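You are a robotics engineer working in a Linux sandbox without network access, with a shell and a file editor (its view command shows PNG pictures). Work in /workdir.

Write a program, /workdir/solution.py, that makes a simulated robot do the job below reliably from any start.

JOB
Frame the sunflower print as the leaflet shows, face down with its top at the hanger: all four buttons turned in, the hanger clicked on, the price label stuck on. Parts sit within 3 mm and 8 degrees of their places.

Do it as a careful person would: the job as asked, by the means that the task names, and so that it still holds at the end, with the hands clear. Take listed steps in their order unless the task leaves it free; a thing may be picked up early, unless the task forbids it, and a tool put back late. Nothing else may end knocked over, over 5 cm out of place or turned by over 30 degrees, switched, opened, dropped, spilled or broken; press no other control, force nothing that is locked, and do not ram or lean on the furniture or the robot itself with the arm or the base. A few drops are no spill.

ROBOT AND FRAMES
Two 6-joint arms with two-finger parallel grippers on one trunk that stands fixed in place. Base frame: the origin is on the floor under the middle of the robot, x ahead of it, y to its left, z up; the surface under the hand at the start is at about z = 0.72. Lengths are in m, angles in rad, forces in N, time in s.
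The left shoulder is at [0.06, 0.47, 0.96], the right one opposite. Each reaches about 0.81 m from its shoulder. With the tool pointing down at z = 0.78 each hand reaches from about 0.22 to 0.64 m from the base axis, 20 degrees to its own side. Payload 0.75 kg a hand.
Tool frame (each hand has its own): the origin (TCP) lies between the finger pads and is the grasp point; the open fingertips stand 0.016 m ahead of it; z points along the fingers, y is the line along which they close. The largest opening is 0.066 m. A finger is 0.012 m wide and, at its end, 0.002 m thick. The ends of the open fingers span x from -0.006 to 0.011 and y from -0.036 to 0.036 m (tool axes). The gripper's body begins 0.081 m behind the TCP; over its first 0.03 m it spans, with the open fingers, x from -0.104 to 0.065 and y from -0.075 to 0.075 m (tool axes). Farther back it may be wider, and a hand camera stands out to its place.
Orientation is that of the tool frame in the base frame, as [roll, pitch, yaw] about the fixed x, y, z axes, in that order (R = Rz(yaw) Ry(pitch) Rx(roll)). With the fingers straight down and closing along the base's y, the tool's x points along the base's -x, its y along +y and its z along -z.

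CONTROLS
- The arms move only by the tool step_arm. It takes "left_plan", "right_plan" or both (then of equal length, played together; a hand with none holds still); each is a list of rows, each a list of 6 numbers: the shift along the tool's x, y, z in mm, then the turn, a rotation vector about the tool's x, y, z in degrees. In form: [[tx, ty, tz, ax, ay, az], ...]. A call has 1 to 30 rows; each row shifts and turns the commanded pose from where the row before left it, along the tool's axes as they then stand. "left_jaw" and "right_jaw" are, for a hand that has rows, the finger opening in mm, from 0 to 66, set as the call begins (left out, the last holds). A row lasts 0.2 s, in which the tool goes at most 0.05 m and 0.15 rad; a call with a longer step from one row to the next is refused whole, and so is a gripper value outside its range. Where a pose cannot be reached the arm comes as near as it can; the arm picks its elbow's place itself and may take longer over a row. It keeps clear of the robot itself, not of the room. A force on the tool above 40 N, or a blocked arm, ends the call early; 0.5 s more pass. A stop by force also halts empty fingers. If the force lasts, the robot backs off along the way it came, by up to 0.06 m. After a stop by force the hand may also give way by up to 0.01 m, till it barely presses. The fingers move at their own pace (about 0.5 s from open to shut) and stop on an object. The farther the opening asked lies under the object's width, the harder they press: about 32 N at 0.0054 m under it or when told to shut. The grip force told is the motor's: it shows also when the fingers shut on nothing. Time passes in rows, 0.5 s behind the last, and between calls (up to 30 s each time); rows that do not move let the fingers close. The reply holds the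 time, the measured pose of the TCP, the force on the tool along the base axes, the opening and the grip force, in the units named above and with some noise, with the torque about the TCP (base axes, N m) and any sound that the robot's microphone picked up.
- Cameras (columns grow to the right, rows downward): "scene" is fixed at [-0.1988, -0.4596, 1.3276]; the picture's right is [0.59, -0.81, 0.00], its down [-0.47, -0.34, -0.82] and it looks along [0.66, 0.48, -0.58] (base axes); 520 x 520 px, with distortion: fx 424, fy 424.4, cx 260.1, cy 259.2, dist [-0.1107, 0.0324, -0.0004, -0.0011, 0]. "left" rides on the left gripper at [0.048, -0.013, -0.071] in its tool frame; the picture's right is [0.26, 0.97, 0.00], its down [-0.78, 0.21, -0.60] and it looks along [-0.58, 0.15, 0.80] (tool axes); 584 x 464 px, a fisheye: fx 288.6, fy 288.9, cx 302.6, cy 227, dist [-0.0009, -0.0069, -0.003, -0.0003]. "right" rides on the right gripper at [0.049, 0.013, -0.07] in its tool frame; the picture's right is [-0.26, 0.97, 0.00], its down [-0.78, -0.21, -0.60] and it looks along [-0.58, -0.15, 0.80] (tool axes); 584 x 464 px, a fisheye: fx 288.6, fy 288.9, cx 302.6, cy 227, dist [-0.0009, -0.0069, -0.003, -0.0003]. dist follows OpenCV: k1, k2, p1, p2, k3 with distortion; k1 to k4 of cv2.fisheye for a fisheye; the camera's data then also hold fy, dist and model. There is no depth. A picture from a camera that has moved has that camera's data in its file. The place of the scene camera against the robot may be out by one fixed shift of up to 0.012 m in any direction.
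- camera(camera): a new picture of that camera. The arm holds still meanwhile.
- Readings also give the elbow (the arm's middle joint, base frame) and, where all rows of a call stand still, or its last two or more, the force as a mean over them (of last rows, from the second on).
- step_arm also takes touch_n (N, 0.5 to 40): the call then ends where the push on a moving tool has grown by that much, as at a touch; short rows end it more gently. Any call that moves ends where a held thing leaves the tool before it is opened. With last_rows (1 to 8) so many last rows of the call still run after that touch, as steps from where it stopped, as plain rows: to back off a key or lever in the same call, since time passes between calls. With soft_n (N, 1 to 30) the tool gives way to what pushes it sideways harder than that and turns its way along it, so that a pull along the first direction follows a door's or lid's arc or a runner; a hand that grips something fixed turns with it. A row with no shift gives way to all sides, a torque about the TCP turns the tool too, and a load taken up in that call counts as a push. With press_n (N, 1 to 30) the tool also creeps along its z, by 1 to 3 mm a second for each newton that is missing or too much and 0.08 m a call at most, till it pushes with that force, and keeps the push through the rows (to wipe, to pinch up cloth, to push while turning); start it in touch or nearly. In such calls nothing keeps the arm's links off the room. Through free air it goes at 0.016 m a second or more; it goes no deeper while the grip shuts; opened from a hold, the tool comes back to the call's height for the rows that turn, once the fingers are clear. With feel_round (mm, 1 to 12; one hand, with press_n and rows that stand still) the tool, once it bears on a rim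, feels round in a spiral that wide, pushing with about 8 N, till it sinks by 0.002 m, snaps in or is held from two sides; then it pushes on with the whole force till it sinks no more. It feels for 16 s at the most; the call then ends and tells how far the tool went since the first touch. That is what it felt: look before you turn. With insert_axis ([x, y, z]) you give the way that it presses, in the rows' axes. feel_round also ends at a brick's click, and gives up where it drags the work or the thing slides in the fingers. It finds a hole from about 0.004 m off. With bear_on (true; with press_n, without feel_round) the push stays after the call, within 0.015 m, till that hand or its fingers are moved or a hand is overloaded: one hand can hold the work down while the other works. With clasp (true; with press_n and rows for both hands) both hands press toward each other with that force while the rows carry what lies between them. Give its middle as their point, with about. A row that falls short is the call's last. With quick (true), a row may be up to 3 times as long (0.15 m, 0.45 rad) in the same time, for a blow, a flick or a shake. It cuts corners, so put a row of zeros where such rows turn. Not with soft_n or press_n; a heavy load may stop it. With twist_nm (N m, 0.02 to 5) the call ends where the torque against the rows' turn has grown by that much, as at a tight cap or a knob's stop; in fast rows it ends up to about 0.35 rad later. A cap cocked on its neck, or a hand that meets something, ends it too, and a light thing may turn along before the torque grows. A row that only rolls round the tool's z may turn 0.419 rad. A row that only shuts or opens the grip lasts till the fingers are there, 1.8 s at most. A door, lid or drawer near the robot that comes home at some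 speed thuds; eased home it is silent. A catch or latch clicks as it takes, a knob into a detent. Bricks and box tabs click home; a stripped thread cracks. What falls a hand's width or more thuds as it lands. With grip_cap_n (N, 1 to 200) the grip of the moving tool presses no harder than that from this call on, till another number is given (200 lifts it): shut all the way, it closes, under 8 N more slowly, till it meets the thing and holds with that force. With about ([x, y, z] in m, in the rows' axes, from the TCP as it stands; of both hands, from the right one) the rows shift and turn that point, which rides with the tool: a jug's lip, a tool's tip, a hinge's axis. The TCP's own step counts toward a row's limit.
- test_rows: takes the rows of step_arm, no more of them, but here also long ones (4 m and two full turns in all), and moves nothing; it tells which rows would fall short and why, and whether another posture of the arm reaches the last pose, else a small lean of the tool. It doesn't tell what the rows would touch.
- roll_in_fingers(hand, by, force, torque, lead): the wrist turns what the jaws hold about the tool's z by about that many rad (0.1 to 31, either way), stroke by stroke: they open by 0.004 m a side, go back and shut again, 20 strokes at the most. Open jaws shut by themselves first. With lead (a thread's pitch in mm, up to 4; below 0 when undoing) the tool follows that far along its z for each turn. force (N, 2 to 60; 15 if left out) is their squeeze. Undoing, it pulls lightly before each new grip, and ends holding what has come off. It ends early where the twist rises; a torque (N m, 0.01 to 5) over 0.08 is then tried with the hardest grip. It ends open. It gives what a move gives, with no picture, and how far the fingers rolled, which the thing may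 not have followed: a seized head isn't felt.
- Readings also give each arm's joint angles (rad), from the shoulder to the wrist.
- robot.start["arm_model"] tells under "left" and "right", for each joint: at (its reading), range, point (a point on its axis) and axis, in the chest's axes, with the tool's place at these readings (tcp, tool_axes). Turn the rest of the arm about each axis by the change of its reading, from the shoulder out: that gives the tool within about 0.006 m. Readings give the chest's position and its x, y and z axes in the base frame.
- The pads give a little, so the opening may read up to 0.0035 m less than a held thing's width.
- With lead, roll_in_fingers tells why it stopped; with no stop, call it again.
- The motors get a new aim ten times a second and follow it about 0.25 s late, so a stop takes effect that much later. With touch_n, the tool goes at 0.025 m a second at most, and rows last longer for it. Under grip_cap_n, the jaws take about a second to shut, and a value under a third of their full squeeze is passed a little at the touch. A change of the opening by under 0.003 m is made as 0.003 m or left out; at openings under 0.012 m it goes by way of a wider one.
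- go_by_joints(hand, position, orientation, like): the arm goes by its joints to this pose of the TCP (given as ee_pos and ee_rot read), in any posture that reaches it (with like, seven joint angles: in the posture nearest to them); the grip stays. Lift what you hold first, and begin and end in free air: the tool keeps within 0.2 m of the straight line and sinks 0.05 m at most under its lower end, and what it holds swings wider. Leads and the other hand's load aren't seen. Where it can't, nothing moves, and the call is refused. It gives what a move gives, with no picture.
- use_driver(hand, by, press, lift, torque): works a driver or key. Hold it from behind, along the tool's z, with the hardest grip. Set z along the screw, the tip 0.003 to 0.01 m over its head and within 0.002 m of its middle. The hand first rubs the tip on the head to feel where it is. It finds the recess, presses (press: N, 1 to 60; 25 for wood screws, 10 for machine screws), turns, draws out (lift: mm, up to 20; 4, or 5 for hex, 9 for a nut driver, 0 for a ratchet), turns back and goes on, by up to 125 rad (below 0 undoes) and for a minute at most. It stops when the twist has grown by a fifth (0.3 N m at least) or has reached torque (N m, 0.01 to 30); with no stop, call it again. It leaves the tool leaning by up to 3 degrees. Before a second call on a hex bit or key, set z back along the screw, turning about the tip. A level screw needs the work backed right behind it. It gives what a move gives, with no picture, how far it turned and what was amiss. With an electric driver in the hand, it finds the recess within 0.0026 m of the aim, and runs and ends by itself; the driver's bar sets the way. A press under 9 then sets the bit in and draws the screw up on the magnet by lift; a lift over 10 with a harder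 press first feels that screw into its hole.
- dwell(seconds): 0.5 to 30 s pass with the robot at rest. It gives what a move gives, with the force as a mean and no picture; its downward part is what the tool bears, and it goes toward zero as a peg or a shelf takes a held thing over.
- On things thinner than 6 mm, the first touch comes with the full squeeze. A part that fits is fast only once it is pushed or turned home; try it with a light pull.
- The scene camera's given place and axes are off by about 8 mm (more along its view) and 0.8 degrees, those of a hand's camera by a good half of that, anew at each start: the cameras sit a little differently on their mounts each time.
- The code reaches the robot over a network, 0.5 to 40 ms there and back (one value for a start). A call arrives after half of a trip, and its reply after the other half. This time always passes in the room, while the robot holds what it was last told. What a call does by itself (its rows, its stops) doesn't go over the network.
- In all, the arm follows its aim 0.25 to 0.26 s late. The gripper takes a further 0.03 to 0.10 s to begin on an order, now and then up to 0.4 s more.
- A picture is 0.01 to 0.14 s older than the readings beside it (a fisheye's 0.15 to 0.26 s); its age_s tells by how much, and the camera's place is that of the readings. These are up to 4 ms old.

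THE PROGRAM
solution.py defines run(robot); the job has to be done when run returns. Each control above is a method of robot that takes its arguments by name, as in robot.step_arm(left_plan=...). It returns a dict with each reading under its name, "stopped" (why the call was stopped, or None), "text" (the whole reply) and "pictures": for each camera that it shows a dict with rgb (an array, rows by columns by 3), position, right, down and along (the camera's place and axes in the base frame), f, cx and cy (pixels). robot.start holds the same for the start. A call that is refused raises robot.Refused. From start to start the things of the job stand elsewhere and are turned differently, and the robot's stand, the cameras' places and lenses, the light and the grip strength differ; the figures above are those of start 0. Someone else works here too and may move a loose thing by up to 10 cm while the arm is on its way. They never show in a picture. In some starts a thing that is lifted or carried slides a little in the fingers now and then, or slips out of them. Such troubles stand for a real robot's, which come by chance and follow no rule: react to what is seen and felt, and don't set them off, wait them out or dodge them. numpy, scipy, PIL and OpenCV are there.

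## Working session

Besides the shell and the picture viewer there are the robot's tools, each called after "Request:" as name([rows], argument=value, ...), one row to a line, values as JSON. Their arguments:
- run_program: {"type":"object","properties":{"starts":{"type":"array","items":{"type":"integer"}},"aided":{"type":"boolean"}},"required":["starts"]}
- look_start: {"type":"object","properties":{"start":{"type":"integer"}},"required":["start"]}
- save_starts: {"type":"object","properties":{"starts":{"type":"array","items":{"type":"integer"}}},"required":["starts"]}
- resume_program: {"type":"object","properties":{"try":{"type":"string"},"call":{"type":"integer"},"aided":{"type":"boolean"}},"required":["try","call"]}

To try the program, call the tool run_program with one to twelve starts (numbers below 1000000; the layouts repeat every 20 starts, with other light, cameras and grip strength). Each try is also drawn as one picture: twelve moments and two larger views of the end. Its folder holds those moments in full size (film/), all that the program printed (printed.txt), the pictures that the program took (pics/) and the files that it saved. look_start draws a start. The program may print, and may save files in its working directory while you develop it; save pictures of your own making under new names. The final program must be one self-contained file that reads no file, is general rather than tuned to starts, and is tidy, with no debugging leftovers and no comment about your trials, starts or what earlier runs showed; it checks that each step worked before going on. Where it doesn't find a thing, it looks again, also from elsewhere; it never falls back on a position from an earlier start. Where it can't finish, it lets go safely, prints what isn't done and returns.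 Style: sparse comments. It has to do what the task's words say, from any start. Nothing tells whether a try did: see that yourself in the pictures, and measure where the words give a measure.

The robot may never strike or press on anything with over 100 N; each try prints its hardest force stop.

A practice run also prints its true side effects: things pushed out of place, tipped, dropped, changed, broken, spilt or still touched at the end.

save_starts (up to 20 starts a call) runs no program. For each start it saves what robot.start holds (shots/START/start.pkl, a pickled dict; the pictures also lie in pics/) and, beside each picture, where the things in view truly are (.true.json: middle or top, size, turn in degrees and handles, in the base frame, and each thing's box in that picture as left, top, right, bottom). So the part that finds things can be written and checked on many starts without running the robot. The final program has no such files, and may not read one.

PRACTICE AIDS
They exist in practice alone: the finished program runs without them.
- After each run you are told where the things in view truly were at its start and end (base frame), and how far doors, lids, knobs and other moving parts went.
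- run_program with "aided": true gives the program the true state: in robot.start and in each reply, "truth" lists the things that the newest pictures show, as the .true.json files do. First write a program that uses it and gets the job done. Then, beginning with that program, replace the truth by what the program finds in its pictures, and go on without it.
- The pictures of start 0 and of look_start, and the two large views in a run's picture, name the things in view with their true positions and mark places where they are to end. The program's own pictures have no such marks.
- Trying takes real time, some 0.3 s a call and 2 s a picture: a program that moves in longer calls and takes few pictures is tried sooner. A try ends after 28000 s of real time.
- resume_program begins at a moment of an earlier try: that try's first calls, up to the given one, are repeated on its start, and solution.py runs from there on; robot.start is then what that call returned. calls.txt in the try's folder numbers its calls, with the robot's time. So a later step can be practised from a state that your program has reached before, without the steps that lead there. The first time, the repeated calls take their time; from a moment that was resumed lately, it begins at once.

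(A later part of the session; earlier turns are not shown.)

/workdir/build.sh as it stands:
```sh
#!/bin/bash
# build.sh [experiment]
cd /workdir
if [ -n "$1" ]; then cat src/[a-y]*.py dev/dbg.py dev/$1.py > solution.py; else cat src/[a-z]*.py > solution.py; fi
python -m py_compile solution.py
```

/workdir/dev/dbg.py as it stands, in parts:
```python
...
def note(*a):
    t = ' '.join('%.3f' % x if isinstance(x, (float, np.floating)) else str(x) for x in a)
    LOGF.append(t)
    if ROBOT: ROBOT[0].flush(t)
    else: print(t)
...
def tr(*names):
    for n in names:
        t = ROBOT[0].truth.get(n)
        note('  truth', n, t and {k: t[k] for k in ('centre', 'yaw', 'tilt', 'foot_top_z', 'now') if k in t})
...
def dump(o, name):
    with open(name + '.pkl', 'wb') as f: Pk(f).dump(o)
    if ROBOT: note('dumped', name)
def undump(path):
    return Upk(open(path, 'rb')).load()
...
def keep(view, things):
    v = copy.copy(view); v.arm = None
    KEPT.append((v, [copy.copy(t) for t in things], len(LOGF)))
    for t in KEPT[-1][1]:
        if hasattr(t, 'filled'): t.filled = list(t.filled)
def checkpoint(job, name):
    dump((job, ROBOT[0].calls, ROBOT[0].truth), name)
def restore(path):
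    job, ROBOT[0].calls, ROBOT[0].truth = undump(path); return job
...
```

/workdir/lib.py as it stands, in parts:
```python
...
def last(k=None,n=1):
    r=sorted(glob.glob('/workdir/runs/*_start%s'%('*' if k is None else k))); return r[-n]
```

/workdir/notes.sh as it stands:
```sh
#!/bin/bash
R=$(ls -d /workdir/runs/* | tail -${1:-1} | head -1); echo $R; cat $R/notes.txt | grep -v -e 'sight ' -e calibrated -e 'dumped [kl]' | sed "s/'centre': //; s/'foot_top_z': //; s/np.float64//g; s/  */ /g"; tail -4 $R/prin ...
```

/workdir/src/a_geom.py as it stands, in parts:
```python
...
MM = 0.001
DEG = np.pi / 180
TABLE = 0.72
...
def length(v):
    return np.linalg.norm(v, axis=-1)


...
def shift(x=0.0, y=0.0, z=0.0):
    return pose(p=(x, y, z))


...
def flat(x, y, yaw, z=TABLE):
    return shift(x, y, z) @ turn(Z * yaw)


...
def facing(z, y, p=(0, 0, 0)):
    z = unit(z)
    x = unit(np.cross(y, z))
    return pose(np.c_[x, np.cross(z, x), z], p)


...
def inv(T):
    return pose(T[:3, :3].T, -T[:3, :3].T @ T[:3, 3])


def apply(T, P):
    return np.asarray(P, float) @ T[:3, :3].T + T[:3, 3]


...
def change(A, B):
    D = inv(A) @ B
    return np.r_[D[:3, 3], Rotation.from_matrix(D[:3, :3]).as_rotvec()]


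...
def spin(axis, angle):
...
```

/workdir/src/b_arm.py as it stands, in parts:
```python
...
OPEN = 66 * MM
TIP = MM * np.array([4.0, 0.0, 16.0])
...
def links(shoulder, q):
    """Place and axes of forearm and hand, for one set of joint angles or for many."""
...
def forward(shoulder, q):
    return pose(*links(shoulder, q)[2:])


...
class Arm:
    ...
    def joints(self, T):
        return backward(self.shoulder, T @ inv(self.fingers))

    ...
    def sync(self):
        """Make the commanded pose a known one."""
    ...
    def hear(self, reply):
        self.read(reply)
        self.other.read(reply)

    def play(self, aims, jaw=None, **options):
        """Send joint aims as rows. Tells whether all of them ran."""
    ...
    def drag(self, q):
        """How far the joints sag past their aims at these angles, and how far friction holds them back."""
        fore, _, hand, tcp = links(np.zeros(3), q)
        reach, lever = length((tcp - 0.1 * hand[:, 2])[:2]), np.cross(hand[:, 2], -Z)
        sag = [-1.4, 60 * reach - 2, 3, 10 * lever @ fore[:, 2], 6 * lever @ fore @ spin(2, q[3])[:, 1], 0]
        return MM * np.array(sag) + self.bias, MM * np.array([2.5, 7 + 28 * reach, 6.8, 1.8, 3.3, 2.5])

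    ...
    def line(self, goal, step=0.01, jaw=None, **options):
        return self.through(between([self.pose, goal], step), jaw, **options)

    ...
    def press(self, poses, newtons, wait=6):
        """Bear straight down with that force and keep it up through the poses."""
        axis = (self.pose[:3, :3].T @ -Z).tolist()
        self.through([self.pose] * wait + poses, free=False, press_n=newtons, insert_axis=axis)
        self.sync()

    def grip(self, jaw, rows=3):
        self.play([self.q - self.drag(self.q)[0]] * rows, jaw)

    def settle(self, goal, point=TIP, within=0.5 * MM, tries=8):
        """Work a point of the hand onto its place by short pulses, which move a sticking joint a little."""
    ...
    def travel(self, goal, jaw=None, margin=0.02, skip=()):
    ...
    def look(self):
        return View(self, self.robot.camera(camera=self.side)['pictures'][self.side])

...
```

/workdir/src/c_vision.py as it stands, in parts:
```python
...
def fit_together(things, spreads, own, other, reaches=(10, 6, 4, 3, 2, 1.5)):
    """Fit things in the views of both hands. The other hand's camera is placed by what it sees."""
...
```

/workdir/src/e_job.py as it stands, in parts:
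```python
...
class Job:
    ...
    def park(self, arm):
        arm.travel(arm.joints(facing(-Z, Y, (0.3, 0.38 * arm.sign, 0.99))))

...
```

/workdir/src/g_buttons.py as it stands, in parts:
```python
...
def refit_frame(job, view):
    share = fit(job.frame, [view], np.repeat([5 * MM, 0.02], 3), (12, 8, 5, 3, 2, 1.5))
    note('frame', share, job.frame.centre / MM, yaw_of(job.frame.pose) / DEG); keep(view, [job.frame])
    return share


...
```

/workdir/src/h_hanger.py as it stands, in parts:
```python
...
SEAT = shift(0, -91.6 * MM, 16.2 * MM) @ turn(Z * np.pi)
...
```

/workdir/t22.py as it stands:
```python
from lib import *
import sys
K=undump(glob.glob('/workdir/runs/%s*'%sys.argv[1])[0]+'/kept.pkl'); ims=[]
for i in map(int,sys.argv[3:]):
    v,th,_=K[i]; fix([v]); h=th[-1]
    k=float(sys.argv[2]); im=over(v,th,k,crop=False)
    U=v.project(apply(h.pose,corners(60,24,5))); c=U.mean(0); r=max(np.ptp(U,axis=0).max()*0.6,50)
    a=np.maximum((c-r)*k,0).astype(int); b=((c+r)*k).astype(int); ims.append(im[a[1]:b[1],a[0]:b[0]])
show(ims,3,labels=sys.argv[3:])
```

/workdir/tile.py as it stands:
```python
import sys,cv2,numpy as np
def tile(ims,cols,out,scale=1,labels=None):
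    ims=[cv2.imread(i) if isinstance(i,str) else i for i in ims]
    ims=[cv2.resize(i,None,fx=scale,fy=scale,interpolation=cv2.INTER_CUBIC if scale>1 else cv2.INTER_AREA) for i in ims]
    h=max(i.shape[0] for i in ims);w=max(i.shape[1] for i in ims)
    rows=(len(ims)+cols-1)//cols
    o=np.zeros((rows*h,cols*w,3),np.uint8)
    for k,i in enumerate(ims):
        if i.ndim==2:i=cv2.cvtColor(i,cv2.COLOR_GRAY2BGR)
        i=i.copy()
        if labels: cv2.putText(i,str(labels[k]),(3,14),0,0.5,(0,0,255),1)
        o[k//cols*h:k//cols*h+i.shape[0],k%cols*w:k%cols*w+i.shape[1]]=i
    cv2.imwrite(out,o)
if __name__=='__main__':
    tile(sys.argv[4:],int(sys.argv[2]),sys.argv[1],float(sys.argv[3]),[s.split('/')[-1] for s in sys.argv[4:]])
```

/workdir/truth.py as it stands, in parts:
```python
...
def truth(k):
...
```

```bash
cd /workdir; ./notes.sh
```

```text
/workdir/runs/033_start15
[322 732s] drag frame right 0.216
[325 744s] [-4.2 -8.3 -0.4]
[327 750s] [-0.5 -0.6 -1.3] [-1.7905 -7.0495 -0.4668 15.4393 15.0129 -0.3174] time: 748.7
left_ee_pos: [0.3042, 0.3778, 0.9893]
left_ee_rot: [-3.131, 0.024, 3.094]
left_ft_force: [1.0, -0.1, 0.4]
left_wrist_torque: [0.0, -0.03, 0.04]
left_finger_gap: 0.0659
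left_grip_force: 0.1
left_joint angles: [0.358, -0.309, 0.0, 2.133, 0.003, 1.293, 0.311]
left_elbow: [0.0271, 0.482, 1.2
[331 764s] frame 0.990 [470.2478 11.8097 719.1902] -79.635
[331 764s] truth picture frame {[0.471, 0.01, 0.728], 'yaw': -80.0, 'tilt': 0, [0.72, 0.736]}
[334 777s] search hanger 0.156 [0.3275 0.3525]
[336 780s] search hanger 0.504 [0.32 0.35]
[338 784s] hanger 0.782 [(0.97), (0.58)] [0.3209 0.3533 0.7235] 114.581
[338 784s] turn hanger 0.126 [0.38 0.15] -90.000
[340 788s] hanger 0.798 [(0.9), (0.57)] [0.3202 0.3537 0.7251] 114.130
[340 788s] truth picture hanger {[0.322, 0.352, 0.725], 'yaw': 114.0, 'tilt': 90, [0.72, 0.73]}
[341 790s] settle 0.648
[349 798s] settle 0.345
[351 800s] gap 38.800
[358 818s] hanger 0.733 [(0.92), (0.55)] [0.3771 0.1487 0.7238] -89.889
[358 818s] truth picture hanger {[0.379, 0.148, 0.725], 'yaw': -90.0, 'tilt': 90, [0.72, 0.73]}
[358 818s] hold -0.000
[361 831s] hanger 0.932 [(0.66), (0.53)] [0.3795 0.15 0.7227] -89.063
[361 831s] truth picture hanger {[0.379, 0.148, 0.725], 'yaw': -90.0, 'tilt': 90, [0.72, 0.73]}
[363 834s] settle 0.155
[369 840s] settle 0.456
[371 842s] gap 38.800
[377 867s] dumped hover
[379 867s] [0.92] to seat [-0.2 -1.1 35.4 0.1 3. 0.6] true [-1.287 -1.0001 40.8 ] 100.000 0 [0.768, 0.785] [0.471, 0.01, 0.728] -80.000 [-0.3 -1.2 -0.5]
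[388 876s] settle 0.355
[390 876s] [0.88] to seat [-0.2 0.1 13.8 -5.4 6.6 2.6] true [-1.1134 -0.0153 18.8 ] 100.000 0 [0.746, 0.764] [0.471, 0.01, 0.728] -80.000 [ 2.2 -3.4 -1.7]
[399 885s] settle 0.651
[401 885s] [0.91] to seat [-0.5 -0.1 9.2 0.2 7.1 5.4] true [-1.1134 -0.0153 13.8 ] 100.000 1 [0.742, 0.759] [0.471, 0.01, 0.728] -80.000 [ 0.8 -6.2 -2.3]
[402 887s] ['stopped', 'text', 'time', 'truth', 'pictures'] time: 887.0|left_ee_pos: [0.3621, -0.0128, 0.7527]|left_ee_rot: [-3.136, -0.717, 0.131]|left_ft_forc
[404 887s] [0.93] to seat [ 0.1 0. 2.1 1.5 -0.1 -0.8] true [-1.1134 -0.0153 7.8 ] 100.000 0 [0.735, 0.752] [0.471, 0.01, 0.728] -80.000 [ 2. -7.6 -1.8]
[405 888s] ['stopped', 'text', 'time', 'truth', 'pictures'] time: 888.5|left_ee_pos: [0.3623, -0.0136, 0.7508]|left_ee_rot: [-3.14, -0.719, 0.136]|left_ft_force
[407 888s] [0.92] to seat [ 0.4 0.1 0.4 -0.7 3.4 -1.7] true [0.0451 0.7959 5.8 ] 100.000 0 [0.733, 0.751] [0.472, 0.009, 0.728] -80.000 [ 2.7 -7.1 -1.6]
[408 890s] ['stopped', 'text', 'time', 'truth', 'pictures'] time: 890.2|left_ee_pos: [0.3627, -0.014, 0.749]|left_ee_rot: [-3.138, -0.719, 0.134]|left_ft_force:
[410 890s] [0.93] to seat [ 0.1 -0.5 -1.3 -0.8 3.4 -4. ] true [-1.1134 -0.0153 3.8 ] 100.000 0 [0.731, 0.749] [0.472, 0.009, 0.728] -80.000 [-2.5 7.4 1.6]
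[411 892s] ['stopped', 'text', 'time', 'truth', 'pictures'] time: 892.1|left_ee_pos: [0.3639, -0.0156, 0.7487]|left_ee_rot: [3.138, -0.724, 0.142]|left_ft_force
[413 892s] [0.92] to seat [ 0.1 -0.6 -1.4 -4.9 6.5 -8.8] true [-0.6873 -0.8006 3.8 ] 100.000 0 [0.731, 0.748] [0.472, 0.008, 0.728] -79.000 [-0.7 1.5 2.2]
[414 894s] ['stopped', 'text', 'time', 'truth', 'pictures'] time: 894.3|left_ee_pos: [0.3654, -0.0184, 0.7484]|left_ee_rot: [3.131, -0.729, 0.155]|left_ft_force
[416 894s] [0.92] to seat [ -0.5 -0.3 -1.7 -10.1 10.8 -11.9] true [1.1054 0.1757 3.8 ] 101.000 1 [0.731, 0.749] [0.474, 0.006, 0.728] -78.000 [-3.6 6.6 6.8]
[422 900s] truth picture hanger {[0.384, -0.012, 0.74], 'yaw': 102.0, 'tilt': 0, [0.731, 0.748]}
[422 900s] truth picture frame {[0.474, 0.006, 0.728], 'yaw': -78.0, 'tilt': 0, [0.72, 0.736]}
```

```bash
cd /workdir; cat > dev/s12.py <<'E'
@experiment
def run(robot):
    job = restore('/workdir/runs/033_start15/hover.pkl')
    frame, hanger, arm, other = job.frame, job.hanger, job.left, job.right
    def hand(height): return frame.pose @ SEAT @ shift(z=height * MM) @ inv(arm.load[1])
    def watch():
        own, oth = arm.look(), other.look()
        sh = fit_together([frame], [np.repeat([5 * MM, 0.02], 3)], own, oth)
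        hanger.pose = arm.pose @ arm.load[1]
        keep(own, [frame, hanger]); keep(oth, [frame, hanger])
        h, f = robot.truth['picture hanger'], robot.truth['picture frame']
        note(np.round(sh, 2), 'to seat', (change(frame.pose @ SEAT, hanger.pose) / MM).round(1), 'true', apply(inv(flat(*f['centre'][:2], f['yaw'] * DEG) @ SEAT), h['centre']) / MM, h['yaw'], h['tilt'], h['foot_top_z'], f['centre'], f['yaw'], arm.force)
    def extra(r): return [l for l in r['text'].split('\n') if l[:4] not in ('left', 'righ', 'ches', 'time')], r['left_ft_force'], r.get('left_mean force')
    watch()
    for height in (6,):
        arm.line(hand(height), 0.004)
        note('settle', arm.settle(hand(height), apply(arm.load[1], -6 * MM * Z)) / MM)
        watch()
    arm.line(hand(-2), 0.002, free=False)
    watch()
    for n in (6, 12, 18, 24, 30):
        arm.press([], n, 10)
        note(n, extra(robot.prev))
        watch()
    arm.load = None
    arm.grip(0.05)
    arm.line(shift(z=0.04) @ arm.pose)
    arm.grip(OPEN)
    keep(arm.look(), [frame, hanger]); keep(other.look(), [frame, hanger]); tr('picture hanger', 'picture frame')
    job.park(arm); job.park(other)
    checkpoint(job, 'hung')
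E
./build.sh s12
```

```text
(no output)
```

Request:
resume_program(try="033_start15", call=377, aided=true)

```text
start 15: the program crashed; ended at 902 s after 41 calls; force stops 0; side effects: none; picture: runs/034_start15/film.png
truly, at the start (base frame, m): picture frame middle [0.494, 0.07, 0.728], turned -51.0 degrees; glass pane middle [0.469, 0.365, 0.802], turned -91.0 degrees; window mat middle [0.546, -0.289, 0.802], turned -70.0 degrees; sunflower print middle [0.574, 0.339, 0.802], turned -86.0 degrees; backing board middle [0.68, -0.171, 0.802], turned -59.0 degrees; price label middle [0.326, -0.27, 0.795], turned -111.0 degrees; picture hanger middle [0.322, 0.352, 0.725], turned 114.0 degrees; label feeder middle [0.368, -0.286, 0.757], turned -111.0 degrees; top turn button middle [0.46, -0.024, 0.741], turned to 0.0 degrees (shut 0.0, open 90.0); left turn button middle [0.458, 0.119, 0.741], turned to 0.0 degrees (shut 0.0, open 90.0); hanger block middle [0.39, 0.34, 0.729], turned -90.0 degrees; sheet holder middle [0.544, -0.29, 0.731], turned -70.0 degrees; bottom turn button middle [0.549, 0.14, 0.741], turned to 0.0 degrees (shut 0.0, open 90.0); right turn button middle [0.531, 0.022, 0.741], turned to 0.0 degrees (shut 0.0, open 90.0); sheet holder middle [0.47, 0.365, 0.731], turned -91.0 degrees; sheet holder middle [0.576, 0.339, 0.731], turned -86.0 degrees
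truly, at the end (base frame, m): picture frame middle [0.517, -0.039, 0.728], turned -74.0 degrees; glass pane middle [0.516, -0.039, 0.726], turned -74.0 degrees; window mat middle [0.517, -0.039, 0.729], turned -73.0 degrees; sunflower print middle [0.517, -0.039, 0.731], turned -73.0 degrees; backing board middle [0.517, -0.039, 0.733], turned -73.0 degrees; price label middle [0.326, -0.27, 0.795], turned -111.0 degrees; picture hanger middle [0.429, -0.064, 0.74], turned 106.0 degrees; top turn button middle [0.456, -0.101, 0.741], turned to 88.6 degrees (shut 0.0, open 90.0); right turn button middle [0.52, -0.091, 0.741], turned to 84.4 degrees (shut 0.0, open 90.0); left turn button middle [0.514, 0.013, 0.741], turned to 86.3 degrees (shut 0.0, open 90.0); bottom turn button middle [0.587, -0.008, 0.741], turned to 86.4 degrees (shut 0.0, open 90.0); label feeder middle [0.368, -0.286, 0.757], turned -111.0 degrees; sheet holder middle [0.544, -0.29, 0.731], turned -70.0 degrees; sheet holder middle [0.663, -0.181, 0.731], turned -88.0 degrees; hanger block middle [0.39, 0.34, 0.729], turned -90.0 degrees; sheet holder middle [0.468, 0.365, 0.731], turned -89.0 degrees
truly, parts that move: top turn button turns from 0 (shut) to 90 (open) degrees: 0 at the start, 0 to 88.6 on the way, 88.6 at the end; left turn button turns from 0 (shut) to 90 (open) degrees: 0 at the start, 0 to 86.3 on the way, 86.3 at the end; bottom turn button turns from 0 (shut) to 90 (open) degrees: 0 at the start, 0 to 86.4 on the way, 86.4 at the end; right turn button turns from 0 (shut) to 90 (open) degrees: 0 at the start, 0 to 84.4 on the way, 84.4 at the end
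Traceback (most recent call last):
  File "solution.py", line 1567, in run
    try: body(robot)
         ~~~~^^^^^^^
  File "solution.py", line 1603, in run
    job.park(arm); job.park(other)
    ~~~~~~~~^^^^^
  File "solution.py", line 944, in park
    arm.travel(arm.joints(facing(-Z, Y, (0.3, 0.38 * arm.sign, 0.99))))
    ~~~~~~~~~~^^^^^^^^^^^^^^^^^^^^^^^^^^^^^^^^^^^^^^^^^^^^^^^^^^^^^^^^^
  File "solution.py", line 391, in travel
    corners = self.route(goal, margin, skip)
  File "solution.py", line 387, in route
    raise Trouble('no free way for the %s arm' % self.side)
<run_path>.Trouble: no free way for the left arm
```

```bash
cd /workdir; ./notes.sh; python t22.py 034 3 0 2 3 14 16 17
```

```text
/workdir/runs/034_start15
[379 867s] [0.92] to seat [-0.4 -0.9 35.4 -0.1 3.1 0.5] true [-1.287 -1.0001 40.8 ] 100.000 0 [0.768, 0.785] [0.471, 0.01, 0.728] -80.000 [-0.3 -1.2 -0.5]
[388 877s] settle 1.963
[390 877s] [0.93] to seat [ 1.8 0.3 4.4 -0.5 0.8 4.4] true [1.0299 0.6222 9.8 ] 100.000 0 [0.737, 0.755] [0.471, 0.01, 0.728] -80.000 [-2.3 6.5 -0.9]
[393 879s] [0.91] to seat [ 0.2 -0.1 -1.6 -0.9 0.9 2.3] true [-1.1134 -0.0153 3.8 ] 100.000 0 [0.731, 0.748] [0.471, 0.01, 0.728] -80.000 [ 2.5 -6.8 -1.1]
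[395 882s] 6 ([], [-3.1, 5.8, 9.6], [-3.83, 8.74, 8.02])
[397 882s] [0.91] to seat [ -0.1 -0.3 -1.6 -12.7 15.3 -18. ] true [-0.4965 0.181 3.8 ] 100.000 1 [0.731, 0.749] [0.473, 0.008, 0.728] -79.000 [-1.5 4. -1.3]
[399 886s] 12 ([], [-6.5, 14.1, 15.3], [-6.6, 13.12, 12.65])
[401 886s] [0.76] to seat [ -3.2 -0.8 -2.8 -33.9 28.7 -27.3] true [-0.4965 0.181 3.8 ] 100.000 2 [0.731, 0.75] [0.478, 0.0, 0.728] -79.000 [-2.2 5.2 -0.1]
[403 890s] 18 ([], [-8.4, 15.5, 20.6], [-7.06, 14.32, 16.06])
[405 890s] [0.27] to seat [-13.2 -9.7 -0.4 -61.8 81. -49.3] true [ 0.8975 -0.8025 4.8 ] 101.000 3 [0.731, 0.751] [0.485, -0.01, 0.728] -78.000 [-3. 4.4 -0.3]
[407 894s] 24 ([], [-8.0, 18.3, 25.7], [-6.81, 14.81, 17.93])
[409 894s] [0.29] to seat [-32.3 -14.9 3.3 -73. 78.4 -39.3] true [ 1.1548 -0.1633 4.8 ] 103.000 6 [0.73, 0.751] [0.498, -0.026, 0.728] -76.000 [ 0.2 -3.5 -1.9]
[411 898s] 30 ([], [-9.3, 18.5, 30.8], [-7.27, 15.22, 19.24])
[413 898s] [0.05] to seat [ -51.5 -20.7 6.2 -147.3 129.8 -72.3] true [-0.4061 -0.3869 3.8 ] 104.000 3 [0.73, 0.75] [0.513, -0.037, 0.728] -75.000 [-3.2 7.7 2.6]
[418 902s] truth picture hanger {[0.429, -0.064, 0.74], 'yaw': 106.0, 'tilt': 0, [0.731, 0.748]}
[418 902s] truth picture frame {[0.517, -0.039, 0.728], 'yaw': -74.0, 'tilt': 0, [0.72, 0.736]}
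    corners = self.route(goal, margin, skip)
  File "solution.py", line 387, in route
    raise Trouble('no free way for the %s arm' % self.side)
<run_path>.Trouble: no free way for the left arm
```

View /workdir/v/a.png

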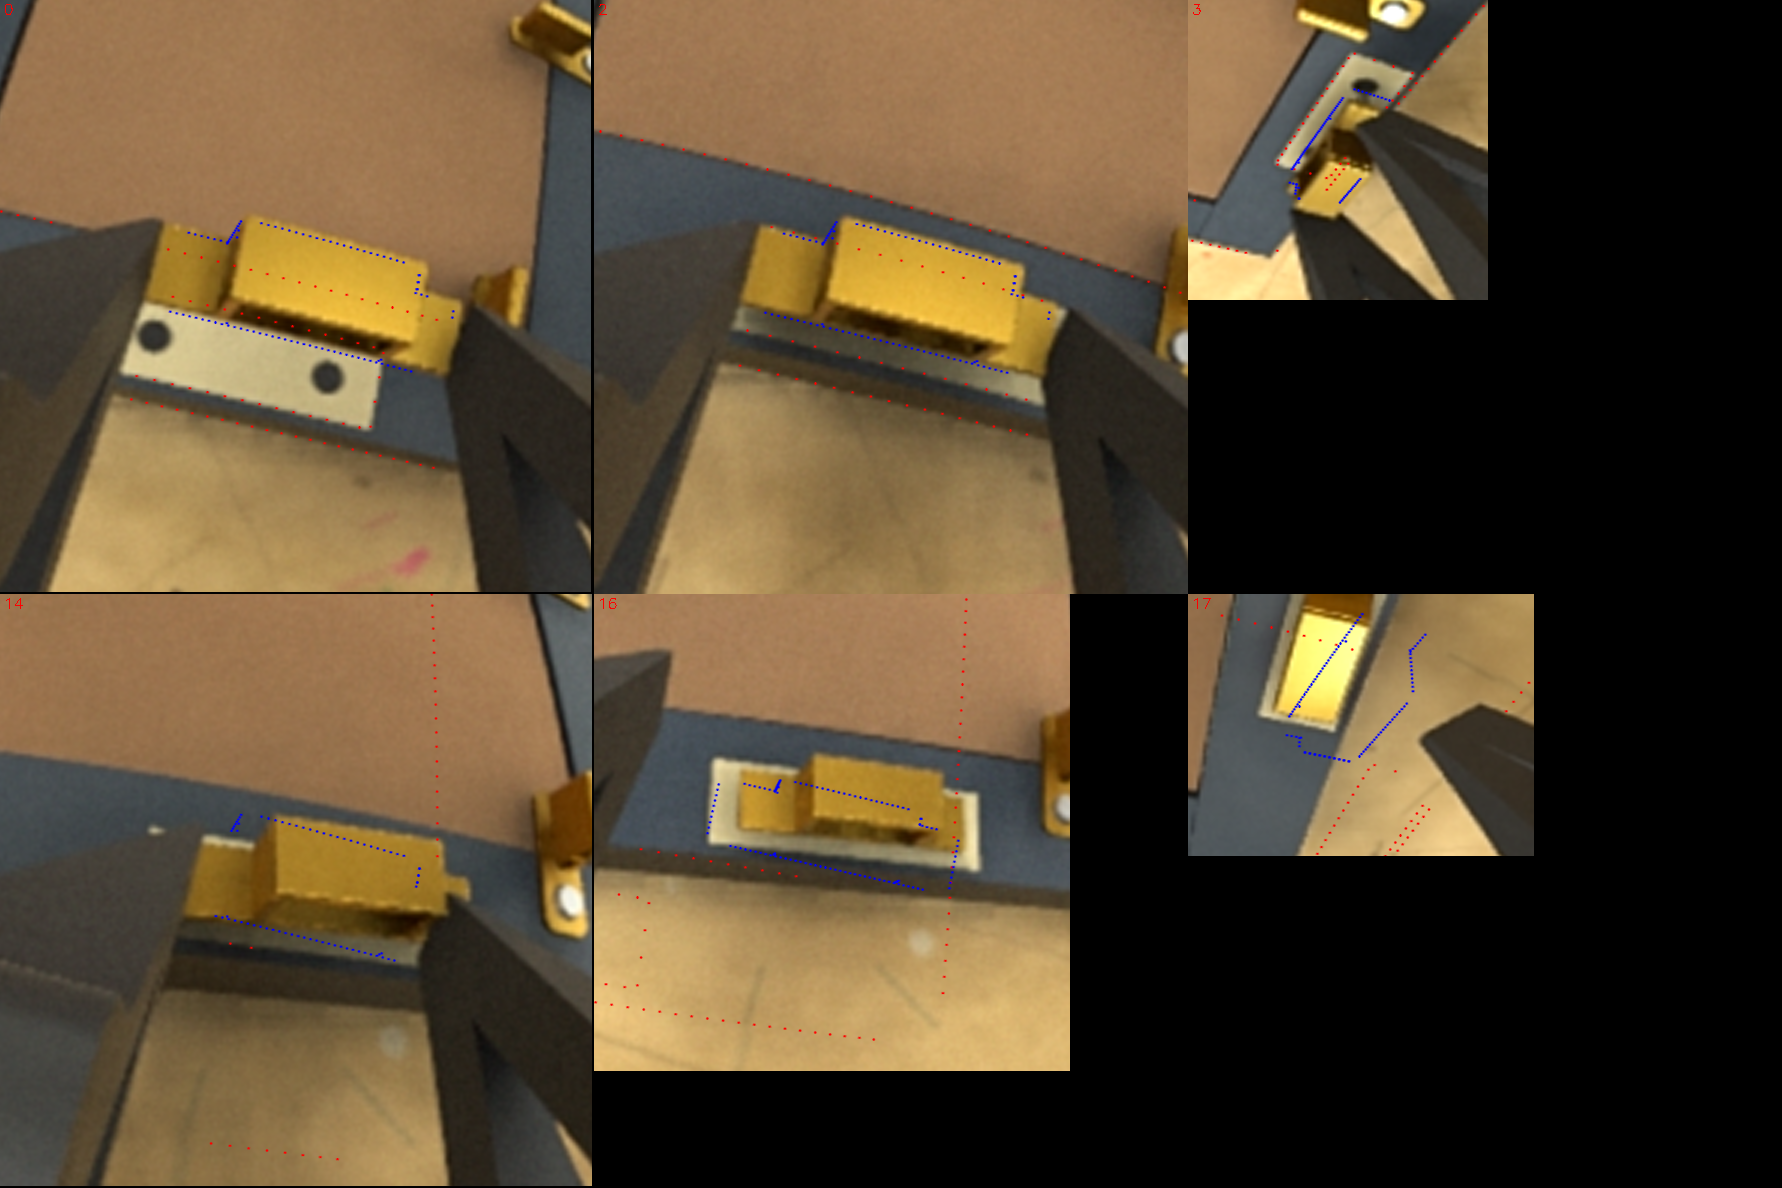

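```bash
cd /workdir; cat > t23.py <<'E'
from lib import *
rows=[]
for r in sorted(glob.glob('runs/02[1-6]*/lags.pkl'))+sorted(glob.glob('runs/033*/lags.pkl')):
    L=undump(r)
    for sd in ('left','right'):
        A=[];B=[]
        sh=np.array([0.06,0.47*(1 if sd=='left' else -1),0.96])
        for side,q0,aims,q,f in L:
            if side!=sd: continue
            T=forward(sh,q)
            J=np.array([np.r_[(forward(sh,q+1e-5*e)[:3,3]-T[:3,3]),Rotation.from_matrix(forward(sh,q+1e-5*e)[:3,:3]@T[:3,:3].T).as_rotvec()] for e in np.eye(6)]).T/1e-5
            W=np.linalg.inv(J.T)[:3]
            fore,_,hand,tcp=links(np.zeros(3),q)
            reach, lever = length((tcp - 0.1 * hand[:, 2])[:2]), np.cross(hand[:, 2], -Z)
            ex=np.c_[W,W[:,1]*reach,W[:,2]*length((tcp-0.1*hand[:,2]-_)[:2]),W[:,3]*(lever@fore[:,2]),W[:,4]*(lever @ fore @ spin(2, q[3])[:, 1])]
            A.append(np.c_[W*(q-aims[-1]),ex]); B.append(f)
        if len(A)<40: continue
        A=np.concatenate(A);B=np.concatenate(B); w=np.ones(len(B))
        for _ in range(10):
            x=np.linalg.lstsq(A*w[:,None],B*w,rcond=None)[0]; e=A@x-B; w=1/np.sqrt(1+(e/0.7)**2)
        print(r[5:16],sd,len(B)//3,x[:6].round(0),x[6:].round(2),np.median(abs(e)).round(2))
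E
python t23.py
```

```text
021_start14 left 62 [232. 104.  77. -23. -54. -19.] [ 0.02  2.27  1.15  0.34  0.23  0.16 -8.12 -3.98  1.16  1.99] 1.0
021_start14 right 57 [ 106.  102.   34.  -49. -141.   -3.] [-0.19  1.73  0.06  0.37  0.37  0.14 -6.98  0.36  0.69  1.06] 1.03
021_start2/ left 60 [  91.   87.    9.  -11. -139.  -21.] [ 0.03  0.91 -0.09  0.46  0.36  0.17 -4.74  0.78 -0.7   0.24] 1.2
021_start2/ right 68 [ 18.  24. -17.   5.  21.   3.] [ 0.34  1.08  0.86 -0.46  0.55 -0.3  -1.69 -1.55 -0.23  0.32] 1.11
021_start7/ left 75 [-28.  18. -16.  52. -21.  19.] [-0.08  1.73 -3.7  -0.03  0.44 -0.02 -2.99 15.14 -1.28  1.06] 1.21
021_start7/ right 84 [  3. -19. -19. -17.  23.   6.] [ -0.12   1.57   6.74   0.37  -0.12   0.17  -1.96 -22.45  -1.08  -0.85] 1.23
024_start12 left 84 [ -8.  42. -29.   8.   8.   6.] [ 0.24  0.49  1.34 -0.35 -0.13 -0.31 -2.55 -3.55 -0.58 -0.36] 1.1
024_start12 right 100 [ 85.  11.  -4.   8. -28. -42.] [  0.29   1.09   5.28  -0.09  -0.    -0.12  -1.95 -16.95  -0.98  -0.44] 1.45
024_start15 left 81 [ 24.  25.  -3. -24. -30.   3.] [ 0.05  0.74  2.49 -0.25 -0.16 -0.13 -1.86 -9.13 -0.35  0.02] 1.06
024_start15 right 90 [  35.   34.   58.   63. -137.  -32.] [-0.74  0.61 -1.45  0.82 -0.5   0.69 -1.9   3.42  0.06  0.07] 1.15
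025_start15 right 41 [ -85.  -71.   78.  -60.  -78. -137.] [ -2.19  -0.04   1.92   3.14  -0.58   2.58   4.24 -11.55  -3.96   2.34] 1.51
033_start15 left 58 [ 79. 176.  -8. -29. -24.  -2.] [-0.63  0.39  1.9  -0.4   0.04  0.37 -9.6  -9.69 -2.39  2.18] 0.8
```

```bash
cd /workdir; cat > dev/s13.py <<'E'
@experiment
def run(robot):
    job = restore('/workdir/runs/033_start15/hover.pkl')
    robot.calls = 422
    frame, hanger, arm, other = job.frame, job.hanger, job.left, job.right
    arm.load = None; arm.jaw = OPEN; arm.hear(robot.start); arm.sync()
    view = arm.look(); refit_frame(job, view)
    job.park(other)
    T = facing(-Z, Y, (0.38, 0.17, TABLE)) @ shift(*-TIP)
    arm.travel(arm.joints(shift(z=0.04) @ T), 0)
    arm.line(shift(z=-0.002) @ T, free=False)
    q = arm.q; base = q - arm.drag(q)[0] + (arm.joints(shift(z=-0.006) @ arm.pose) - q); rng = np.random.default_rng(0); out = []
    for k in range(24):
        aim = base + rng.uniform(-1, 1, 6) * (0.012, 0.012, 0.012, 0.03, 0.03, 0.03)
        arm.play([aim] * 4)
        out.append((arm.raw, aim - arm.offset, arm.force, robot.last['left_wrist_torque'], robot.last['left_joint angles']))
    dump(out, 'stiff')
    arm.line(shift(z=0.05) @ T)
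    job.park(arm)
    checkpoint(job, 'placed')
E
./build.sh s13
```

```text
(no output)
```

Request:
resume_program(try="033_start15", call=422, aided=true)

```text
start 15: the program ran to its end; ended at 957 s after 33 calls; force stops 0; side effects: none; picture: runs/035_start15/film.png
truly, at the start (base frame, m): picture frame middle [0.494, 0.07, 0.728], turned -51.0 degrees; glass pane middle [0.469, 0.365, 0.802], turned -91.0 degrees; window mat middle [0.546, -0.289, 0.802], turned -70.0 degrees; sunflower print middle [0.574, 0.339, 0.802], turned -86.0 degrees; backing board middle [0.68, -0.171, 0.802], turned -59.0 degrees; price label middle [0.326, -0.27, 0.795], turned -111.0 degrees; picture hanger middle [0.322, 0.352, 0.725], turned 114.0 degrees; label feeder middle [0.368, -0.286, 0.757], turned -111.0 degrees; top turn button middle [0.46, -0.024, 0.741], turned to 0.0 degrees (shut 0.0, open 90.0); left turn button middle [0.458, 0.119, 0.741], turned to 0.0 degrees (shut 0.0, open 90.0); hanger block middle [0.39, 0.34, 0.729], turned -90.0 degrees; sheet holder middle [0.544, -0.29, 0.731], turned -70.0 degrees; bottom turn button middle [0.549, 0.14, 0.741], turned to 0.0 degrees (shut 0.0, open 90.0); right turn button middle [0.531, 0.022, 0.741], turned to 0.0 degrees (shut 0.0, open 90.0); sheet holder middle [0.47, 0.365, 0.731], turned -91.0 degrees; sheet holder middle [0.576, 0.339, 0.731], turned -86.0 degrees
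truly, at the end (base frame, m): picture frame middle [0.474, 0.006, 0.728], turned -78.0 degrees; sunflower print middle [0.474, 0.007, 0.731], turned -78.0 degrees; backing board middle [0.474, 0.006, 0.733], turned -78.0 degrees; price label middle [0.326, -0.27, 0.795], turned -111.0 degrees; picture hanger middle [0.384, -0.012, 0.74], turned 102.0 degrees; label feeder middle [0.368, -0.286, 0.757], turned -111.0 degrees; hanger block middle [0.39, 0.34, 0.729], turned -90.0 degrees; sheet holder middle [0.468, 0.365, 0.731], turned -89.0 degrees; sheet holder middle [0.544, -0.29, 0.731], turned -70.0 degrees; sheet holder middle [0.576, 0.339, 0.731], turned -86.0 degrees; top turn button middle [0.408, -0.05, 0.741], turned to 88.6 degrees (shut 0.0, open 90.0); left turn button middle [0.475, 0.059, 0.741], turned to 86.3 degrees (shut 0.0, open 90.0)
truly, parts that move: top turn button turns from 0 (shut) to 90 (open) degrees: 0 at the start, 0 to 88.6 on the way, 88.6 at the end; left turn button turns from 0 (shut) to 90 (open) degrees: 0 at the start, 0 to 86.3 on the way, 86.3 at the end; bottom turn button turns from 0 (shut) to 90 (open) degrees: 0 at the start, 0 to 86.4 on the way, 86.4 at the end; right turn button turns from 0 (shut) to 90 (open) degrees: 0 at the start, 0 to 84.4 on the way, 84.4 at the end
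```

```bash
cd /workdir; ./notes.sh; cat > t23.py <<'E'
from lib import *
out=undump('runs/035_start15/stiff.pkl'); sh=np.array([0.06,0.47,0.96]); D=[];Tq=[]
for q,aim,F,M,ja in out:
    T=forward(sh,q)
    J=np.array([np.r_[(forward(sh,q+1e-5*e)[:3,3]-T[:3,3]),Rotation.from_matrix(forward(sh,q+1e-5*e)[:3,:3]@T[:3,:3].T).as_rotvec()] for e in np.eye(6)]).T/1e-5
    D.append(aim-q); Tq.append(-J.T@np.r_[F,M]); print((aim-q)/MM,Tq[-1].round(2),F)
D=np.array(D);Tq=np.array(Tq)
for j in range(6):
    p=np.polyfit(D[:,j],Tq[:,j],1); print(j,p,np.std(np.polyval(p,D[:,j])-Tq[:,j]))
E
python t23.py
```

```text
/workdir/runs/035_start15
[424 900s] frame 0.697 [471.674 8.4097 720.2154] -78.218
[453 951s] dumped stiff
[455 957s] dumped placed
[  2.0637 -14.8697 -10.8089   0.2253   2.0813   0.4401] [ 0.19 -1.03 -2.68 -0.01 -1.26 -0.02] [-5.64  4.74  0.88]
[ 1.6638 -4.2573 -2.8704 -0.1295  3.4887 -1.9006] [-0.14  1.56  1.18 -0.    0.47  0.02] [ 0.9  -0.42  2.43]
[  2.6845 -21.4334  -1.0809  -0.1227  -1.2179  -0.0611] [ 0.36  0.52  1.2   0.03  0.73 -0.03] [ 1.52 -2.42 -0.63]
[ -1.8418 -12.932  -12.8729   0.5499   3.3603   1.9301] [-0.28 -0.64 -1.68  0.01 -1.01  0.08] [-2.64  3.13  1.05]
[  4.1732 -13.3577   4.8332   3.1484   0.8545   2.9227] [0.63 2.98 3.39 0.26 1.1  0.01] [ 4.06 -5.64  3.93]
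[  1.799  -12.7102 -12.302    0.1521  -5.3031  -1.1315] [ 0.17 -0.83 -2.31  0.01 -1.35 -0.03] [-4.49  3.68  1.49]
[-4.3509 -3.1231  6.6289 -2.5578  2.0044 -4.9804] [-0.57  4.18  3.64 -0.23  0.97 -0.05] [ 5.1  -2.81  6.97]
[  5.5597 -16.3533  -5.9551   7.0502 -17.8574   8.0383] [ 0.91  1.91 -0.9   0.44 -1.33  0.09] [-5.33  1.9   7.63]
[ -6.5013  -5.3281   4.7803 -11.6519   9.723   -2.5807] [-1.06  3.75  3.98 -0.49  1.31 -0.13] [ 7.21 -3.1   5.13]
[  3.8895 -20.8269  -4.8978   5.6491 -22.007   -0.7955] [ 0.68  2.4  -0.34  0.33 -1.27  0.01] [-3.78  1.43  8.53]
[  2.9177 -19.0656  -7.8457   0.2435  -6.7139  -0.241 ] [ 0.18 -0.67 -2.03  0.04 -1.21 -0.01] [-4.04  3.27  1.49]
[-1.6533 -1.3071 -4.6961 -4.5452  8.6829  0.9928] [-0.26  1.5   1.39 -0.07  0.57  0.01] [ 1.71 -0.9   2.  ]
[ 5.795  -2.2559 -2.2584  7.1708  2.1426  5.4861] [0.85 2.9  1.72 0.47 0.12 0.11] [-0.4  -2.54  6.2 ]
[ 16.6734 -13.7312   3.0362  14.4429  -2.2438  -2.5987] [ 2.36  3.34  3.4   0.75  0.98 -0.01] [ 1.04 -8.15  4.96]
[ 10.2413  -6.3244   0.1146  20.8151 -22.7205   1.9531] [ 2.17  5.85  1.72  0.94 -1.    0.11] [-5.12 -2.12 15.65]
[  6.6599  -3.2629 -10.4282  -3.6153  -1.328    5.1421] [ 0.5  -0.3  -2.66  0.19 -1.46  0.01] [-7.01  4.79  3.09]
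[-12.9501   1.0008   0.9691  -3.8329 -15.5257 -24.9222] [-1.98  6.83  3.01 -0.81 -0.42 -0.21] [ 3.47  3.46 16.45]
[ -1.4929  -0.5813 -13.0926  -7.6134 -17.6779   0.9284] [-0.63  2.08 -3.36 -0.33 -3.02 -0.1 ] [-8.56  9.96 12.29]
[ 0.2382 -4.3874 -6.0954 -9.4295 -0.2193  3.7258] [-0.88  1.2  -0.87 -0.29 -0.83 -0.01] [-2.03  4.71  4.87]
[12.1075 -9.5238  1.6173  3.091   3.7006  3.1586] [ 1.54  2.3   1.97  0.46  0.67 -0.02] [-0.49 -4.25  3.52]
[  8.0645 -10.468   -0.5793  13.7952 -25.2474   7.2497] [ 1.34  4.82  0.81  0.61 -1.16  0.14] [-5.07  0.28 13.79]
[  6.25   -15.2394  -9.696   -5.2033  -6.9344  10.909 ] [ 0.32 -1.   -2.53  0.11 -1.36  0.04] [-5.3   3.81  1.13]
[ 3.9699 -6.4514 -7.0857 -0.3453 -0.8828  6.9598] [ 0.15 -0.05 -1.36 -0.01 -0.73 -0.01] [-3.57  2.87  1.77]
[  3.559  -11.878   -1.779    0.3654   1.2172  -5.4091] [ 0.04  0.98  1.38  0.04  0.62 -0.02] [ 2.07 -1.94  0.66]
0 [152.5047  -0.1676] 0.3064803223254802
1 [139.6856   3.1884] 1.9532814312953823
2 [376.0866   1.7829] 0.6337937657141203
3 [45.707   0.0499] 0.1845352875667607
4 [68.8104 -0.0993] 0.8570725993887405
5 [ 8.2476 -0.0062] 0.051869495271709885
```

```bash
cd /workdir; cat > t23.py <<'E'
from lib import *
out=undump('runs/035_start15/stiff.pkl'); sh=np.array([0.06,0.47,0.96]); D=[];Tq=[];FM=[];Js=[]
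for q,aim,F,M,ja in out:
    T=forward(sh,q)
    J=np.array([np.r_[(forward(sh,q+1e-5*e)[:3,3]-T[:3,3]),Rotation.from_matrix(forward(sh,q+1e-5*e)[:3,:3]@T[:3,:3].T).as_rotvec()] for e in np.eye(6)]).T/1e-5
    D.append(aim-q); FM.append(np.r_[F,M]); Js.append(J)
    print((aim-q)/MM,F,M,(q-out[0][0])/MM,np.delete(ja,2)-q)
D=np.array(D);FM=np.array(FM); J=Js[0]
A=np.c_[D,np.ones(len(D))]
x=np.linalg.lstsq(A,FM,rcond=None)[0]; print(np.std(A@x-FM,axis=0)); print((-J.T@x[:6].T).round(0))
print(J.round(2))
E
python t23.py
```

```text
[  2.0637 -14.8697 -10.8089   0.2253   2.0813   0.4401] [-5.64  4.74  0.88] [-0.11, -0.18, -0.01] [0. 0. 0. 0. 0. 0.] [ 1.4876  0.0025 -0.0035  0.0739  0.0017  1.3503]
[ 1.6638 -4.2573 -2.8704 -0.1295  3.4887 -1.9006] [ 0.9  -0.42  2.43] [-0.22, -0.16, 0.01] [ -0.3279   0.4206   4.1251  55.4675  -1.2524 -52.2604] [ 1.4879  0.0021 -0.0036 -0.0385  0.001   1.4546]
[  2.6845 -21.4334  -1.0809  -0.1227  -1.2179  -0.0611] [ 1.52 -2.42 -0.63] [-0.06, -0.19, -0.03] [  4.6698   0.8949   6.8003   9.8957   6.2937 -21.7765] [ 1.4769  0.0016 -0.0013  0.054   0.0005  1.3941]
[ -1.8418 -12.932  -12.8729   0.5499   3.3603   1.9301] [-2.64  3.13  1.05] [0.1, 0.19, 0.07] [ -4.1884   1.7319   1.7603   6.1408  -9.8377 -17.424 ] [ 1.4948  0.0007 -0.0013  0.0628  0.0006  1.3827]
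[  4.1732 -13.3577   4.8332   3.1484   0.8545   2.9227] [ 4.06 -5.64  3.93] [0.1, 0.31, 0.01] [ -2.6273   1.2214   7.3075  54.9354  -6.4369 -18.2204] [ 1.4932  0.0013 -0.0018 -0.04    0.0012  1.3895]
[  1.799  -12.7102 -12.302    0.1521  -5.3031  -1.1315] [-4.49  3.68  1.49] [0.15, 0.14, -0.03] [  1.5004   0.6997   3.752   42.3708  -9.8906 -34.5793] [ 1.4841  0.0018 -0.0023 -0.0114  0.0006  1.4199]
[-4.3509 -3.1231  6.6289 -2.5578  2.0044 -4.9804] [ 5.1  -2.81  6.97] [0.18, 0.13, -0.05] [  2.7876   3.1262   3.9959  23.2592 -14.4276 -30.0327] [ 1.4828  0.0034 -0.0025  0.0247  0.0022  1.4113]
[  5.5597 -16.3533  -5.9551   7.0502 -17.8574   8.0383] [-5.33  1.9   7.63] [0.15, 0.35, 0.09] [ -4.5199   3.1186   3.5617  45.5999 -15.2281 -24.9724] [ 1.4971  0.0014 -0.0021 -0.0187  0.001   1.3993]
[ -6.5013  -5.3281   4.7803 -11.6519   9.723   -2.5807] [ 7.21 -3.1   5.13] [0.2, 0.09, -0.13] [ -4.7057   3.967    2.3178  25.2477  -3.8489 -48.2305] [ 1.4973  0.0005 -0.0008  0.0207  0.0006  1.4485]
[  3.8895 -20.8269  -4.8978   5.6491 -22.007   -0.7955] [-3.78  1.43  8.53] [0.27, 0.56, 0.01] [ -9.046    3.089    3.9137  41.3641 -10.8693 -50.4085] [ 1.5046  0.0014 -0.0024 -0.0124  0.0006  1.4527]
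[  2.9177 -19.0656  -7.8457   0.2435  -6.7139  -0.241 ] [-4.04  3.27  1.49] [0.13, 0.14, -0.01] [ -6.4318   2.4853  -1.7685  33.8101 -22.0793 -13.7646] [ 1.5     0.002  -0.0017  0.0041  0.0008  1.3791]
[-1.6533 -1.3071 -4.6961 -4.5452  8.6829  0.9928] [ 1.71 -0.9   2.  ] [-0.09, -0.16, 0.02] [ -6.7817   2.5732   1.6665  10.1086 -17.6513   0.3112] [ 1.5004  0.0019 -0.0012  0.0538  0.0004  1.35  ]
[ 5.795  -2.2559 -2.2584  7.1708  2.1426  5.4861] [-0.4  -2.54  6.2 ] [0.03, 0.26, 0.1] [ -8.4493   3.8214   2.4636  17.5766 -11.6447  -0.1056] [ 1.502   0.0027 -0.002   0.0394 -0.0006  1.3504]
[ 16.6734 -13.7312   3.0362  14.4429  -2.2438  -2.5987] [ 1.04 -8.15  4.96] [0.15, 0.27, -0.02] [ -7.1222   3.4277   3.357   14.6361 -12.7124  -4.5794] [ 1.5007  0.003  -0.0019  0.0443  0.0005  1.3579]
[ 10.2413  -6.3244   0.1146  20.8151 -22.7205   1.9531] [-5.12 -2.12 15.65] [0.25, 0.7, 0.1] [-13.5129   2.6074   5.1606  34.3421 -17.0985 -12.5375] [ 1.5141  0.0019 -0.0037  0.0016  0.0008  1.3778]
[  6.6599  -3.2629 -10.4282  -3.6153  -1.328    5.1421] [-7.01  4.79  3.09] [-0.15, -0.14, 0.01] [ 2.3749  5.1485 -1.0111 54.6674 13.4847 -2.0348] [ 1.4832  0.0013 -0.0005 -0.0357 -0.0017  1.3553]
[-12.9501   1.0008   0.9691  -3.8329 -15.5257 -24.9222] [ 3.47  3.46 16.45] [0.36, 0.41, -0.2] [  3.2971   0.9977   8.5971  52.409   -2.3899 -15.4607] [ 1.4803  0.0015 -0.0011 -0.0325  0.0001  1.3828]
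[ -1.4929  -0.5813 -13.0926  -7.6134 -17.6779   0.9284] [-8.56  9.96 12.29] [0.37, 0.32, -0.1] [ 7.5147  1.4014  7.6874 39.1831 -2.4719  0.6073] [ 1.4731  0.0011 -0.0002 -0.0053 -0.0008  1.3477]
[ 0.2382 -4.3874 -6.0954 -9.4295 -0.2193  3.7258] [-2.03  4.71  4.87] [-0.04, -0.07, -0.01] [-12.4893   0.611    9.048   10.3651  -3.3425 -57.0916] [ 1.5121  0.0019 -0.0036  0.0536  0.0011  1.4644]
[12.1075 -9.5238  1.6173  3.091   3.7006  3.1586] [-0.49 -4.25  3.52] [-0.11, -0.12, -0.02] [ -7.14     0.4854   8.8889   0.1076   0.0635 -53.4825] [ 1.5007  0.002  -0.0014  0.0738  0.0017  1.4558]
[  8.0645 -10.468   -0.5793  13.7952 -25.2474   7.2497] [-5.07  0.28 13.79] [0.24, 0.4, 0.13] [-13.0244  -0.5494  11.9725  19.1724  -5.9356 -47.0744] [ 1.5126  0.002  -0.0035  0.0338  0.0007  1.4444]
[  6.25   -15.2394  -9.696   -5.2033  -6.9344  10.909 ] [-5.3   3.81  1.13] [0.06, 0.04, 0.04] [  1.8415  -0.6844   0.8931  21.7369  -4.6131 -31.9889] [ 1.4837  0.0022 -0.0004  0.0302 -0.0006  1.4133]
[ 3.9699 -6.4514 -7.0857 -0.3453 -0.8828  6.9598] [-3.57  2.87  1.77] [-0.08, -0.16, -0.01] [  2.2398  -1.4418   2.2156  24.3528   3.2551 -23.6947] [ 1.4833  0.0029 -0.0037  0.0256  0.0015  1.396 ]
[  3.559  -11.878   -1.779    0.3654   1.2172  -5.4091] [ 2.07 -1.94  0.66] [-0.09, 0.01, -0.02] [  6.2355  -0.6009   3.2494  34.5038   2.9653 -40.1878] [ 1.4743  0.0031 -0.0028  0.0034  0.0018  1.4325]
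[0.8341 0.8315 1.1173 0.0979 0.1281 0.0253]
[[102.  -4.   6.  50.   2.  11.]
 [-65. 129. 246.  65. -98. -23.]
 [-56.  23. 328.  73.  45. -31.]
 [ 21.   0.   4.  33.   1.  13.]
 [ -5. -23. 130.  18.  69. -14.]
 [ -6.   0.  -2.  10.   1.   9.]]
[[ 0.31 -0.16 -0.31  0.09 -0.15  0.  ]
 [ 0.33  0.15  0.28  0.1   0.13  0.  ]
 [ 0.   -0.45 -0.21 -0.   -0.01  0.  ]
 [ 0.    0.68  0.68  0.51  0.66  0.01]
 [ 0.    0.74  0.74 -0.47  0.75 -0.04]
 [ 1.    0.    0.   -0.72 -0.02 -1.  ]]
```

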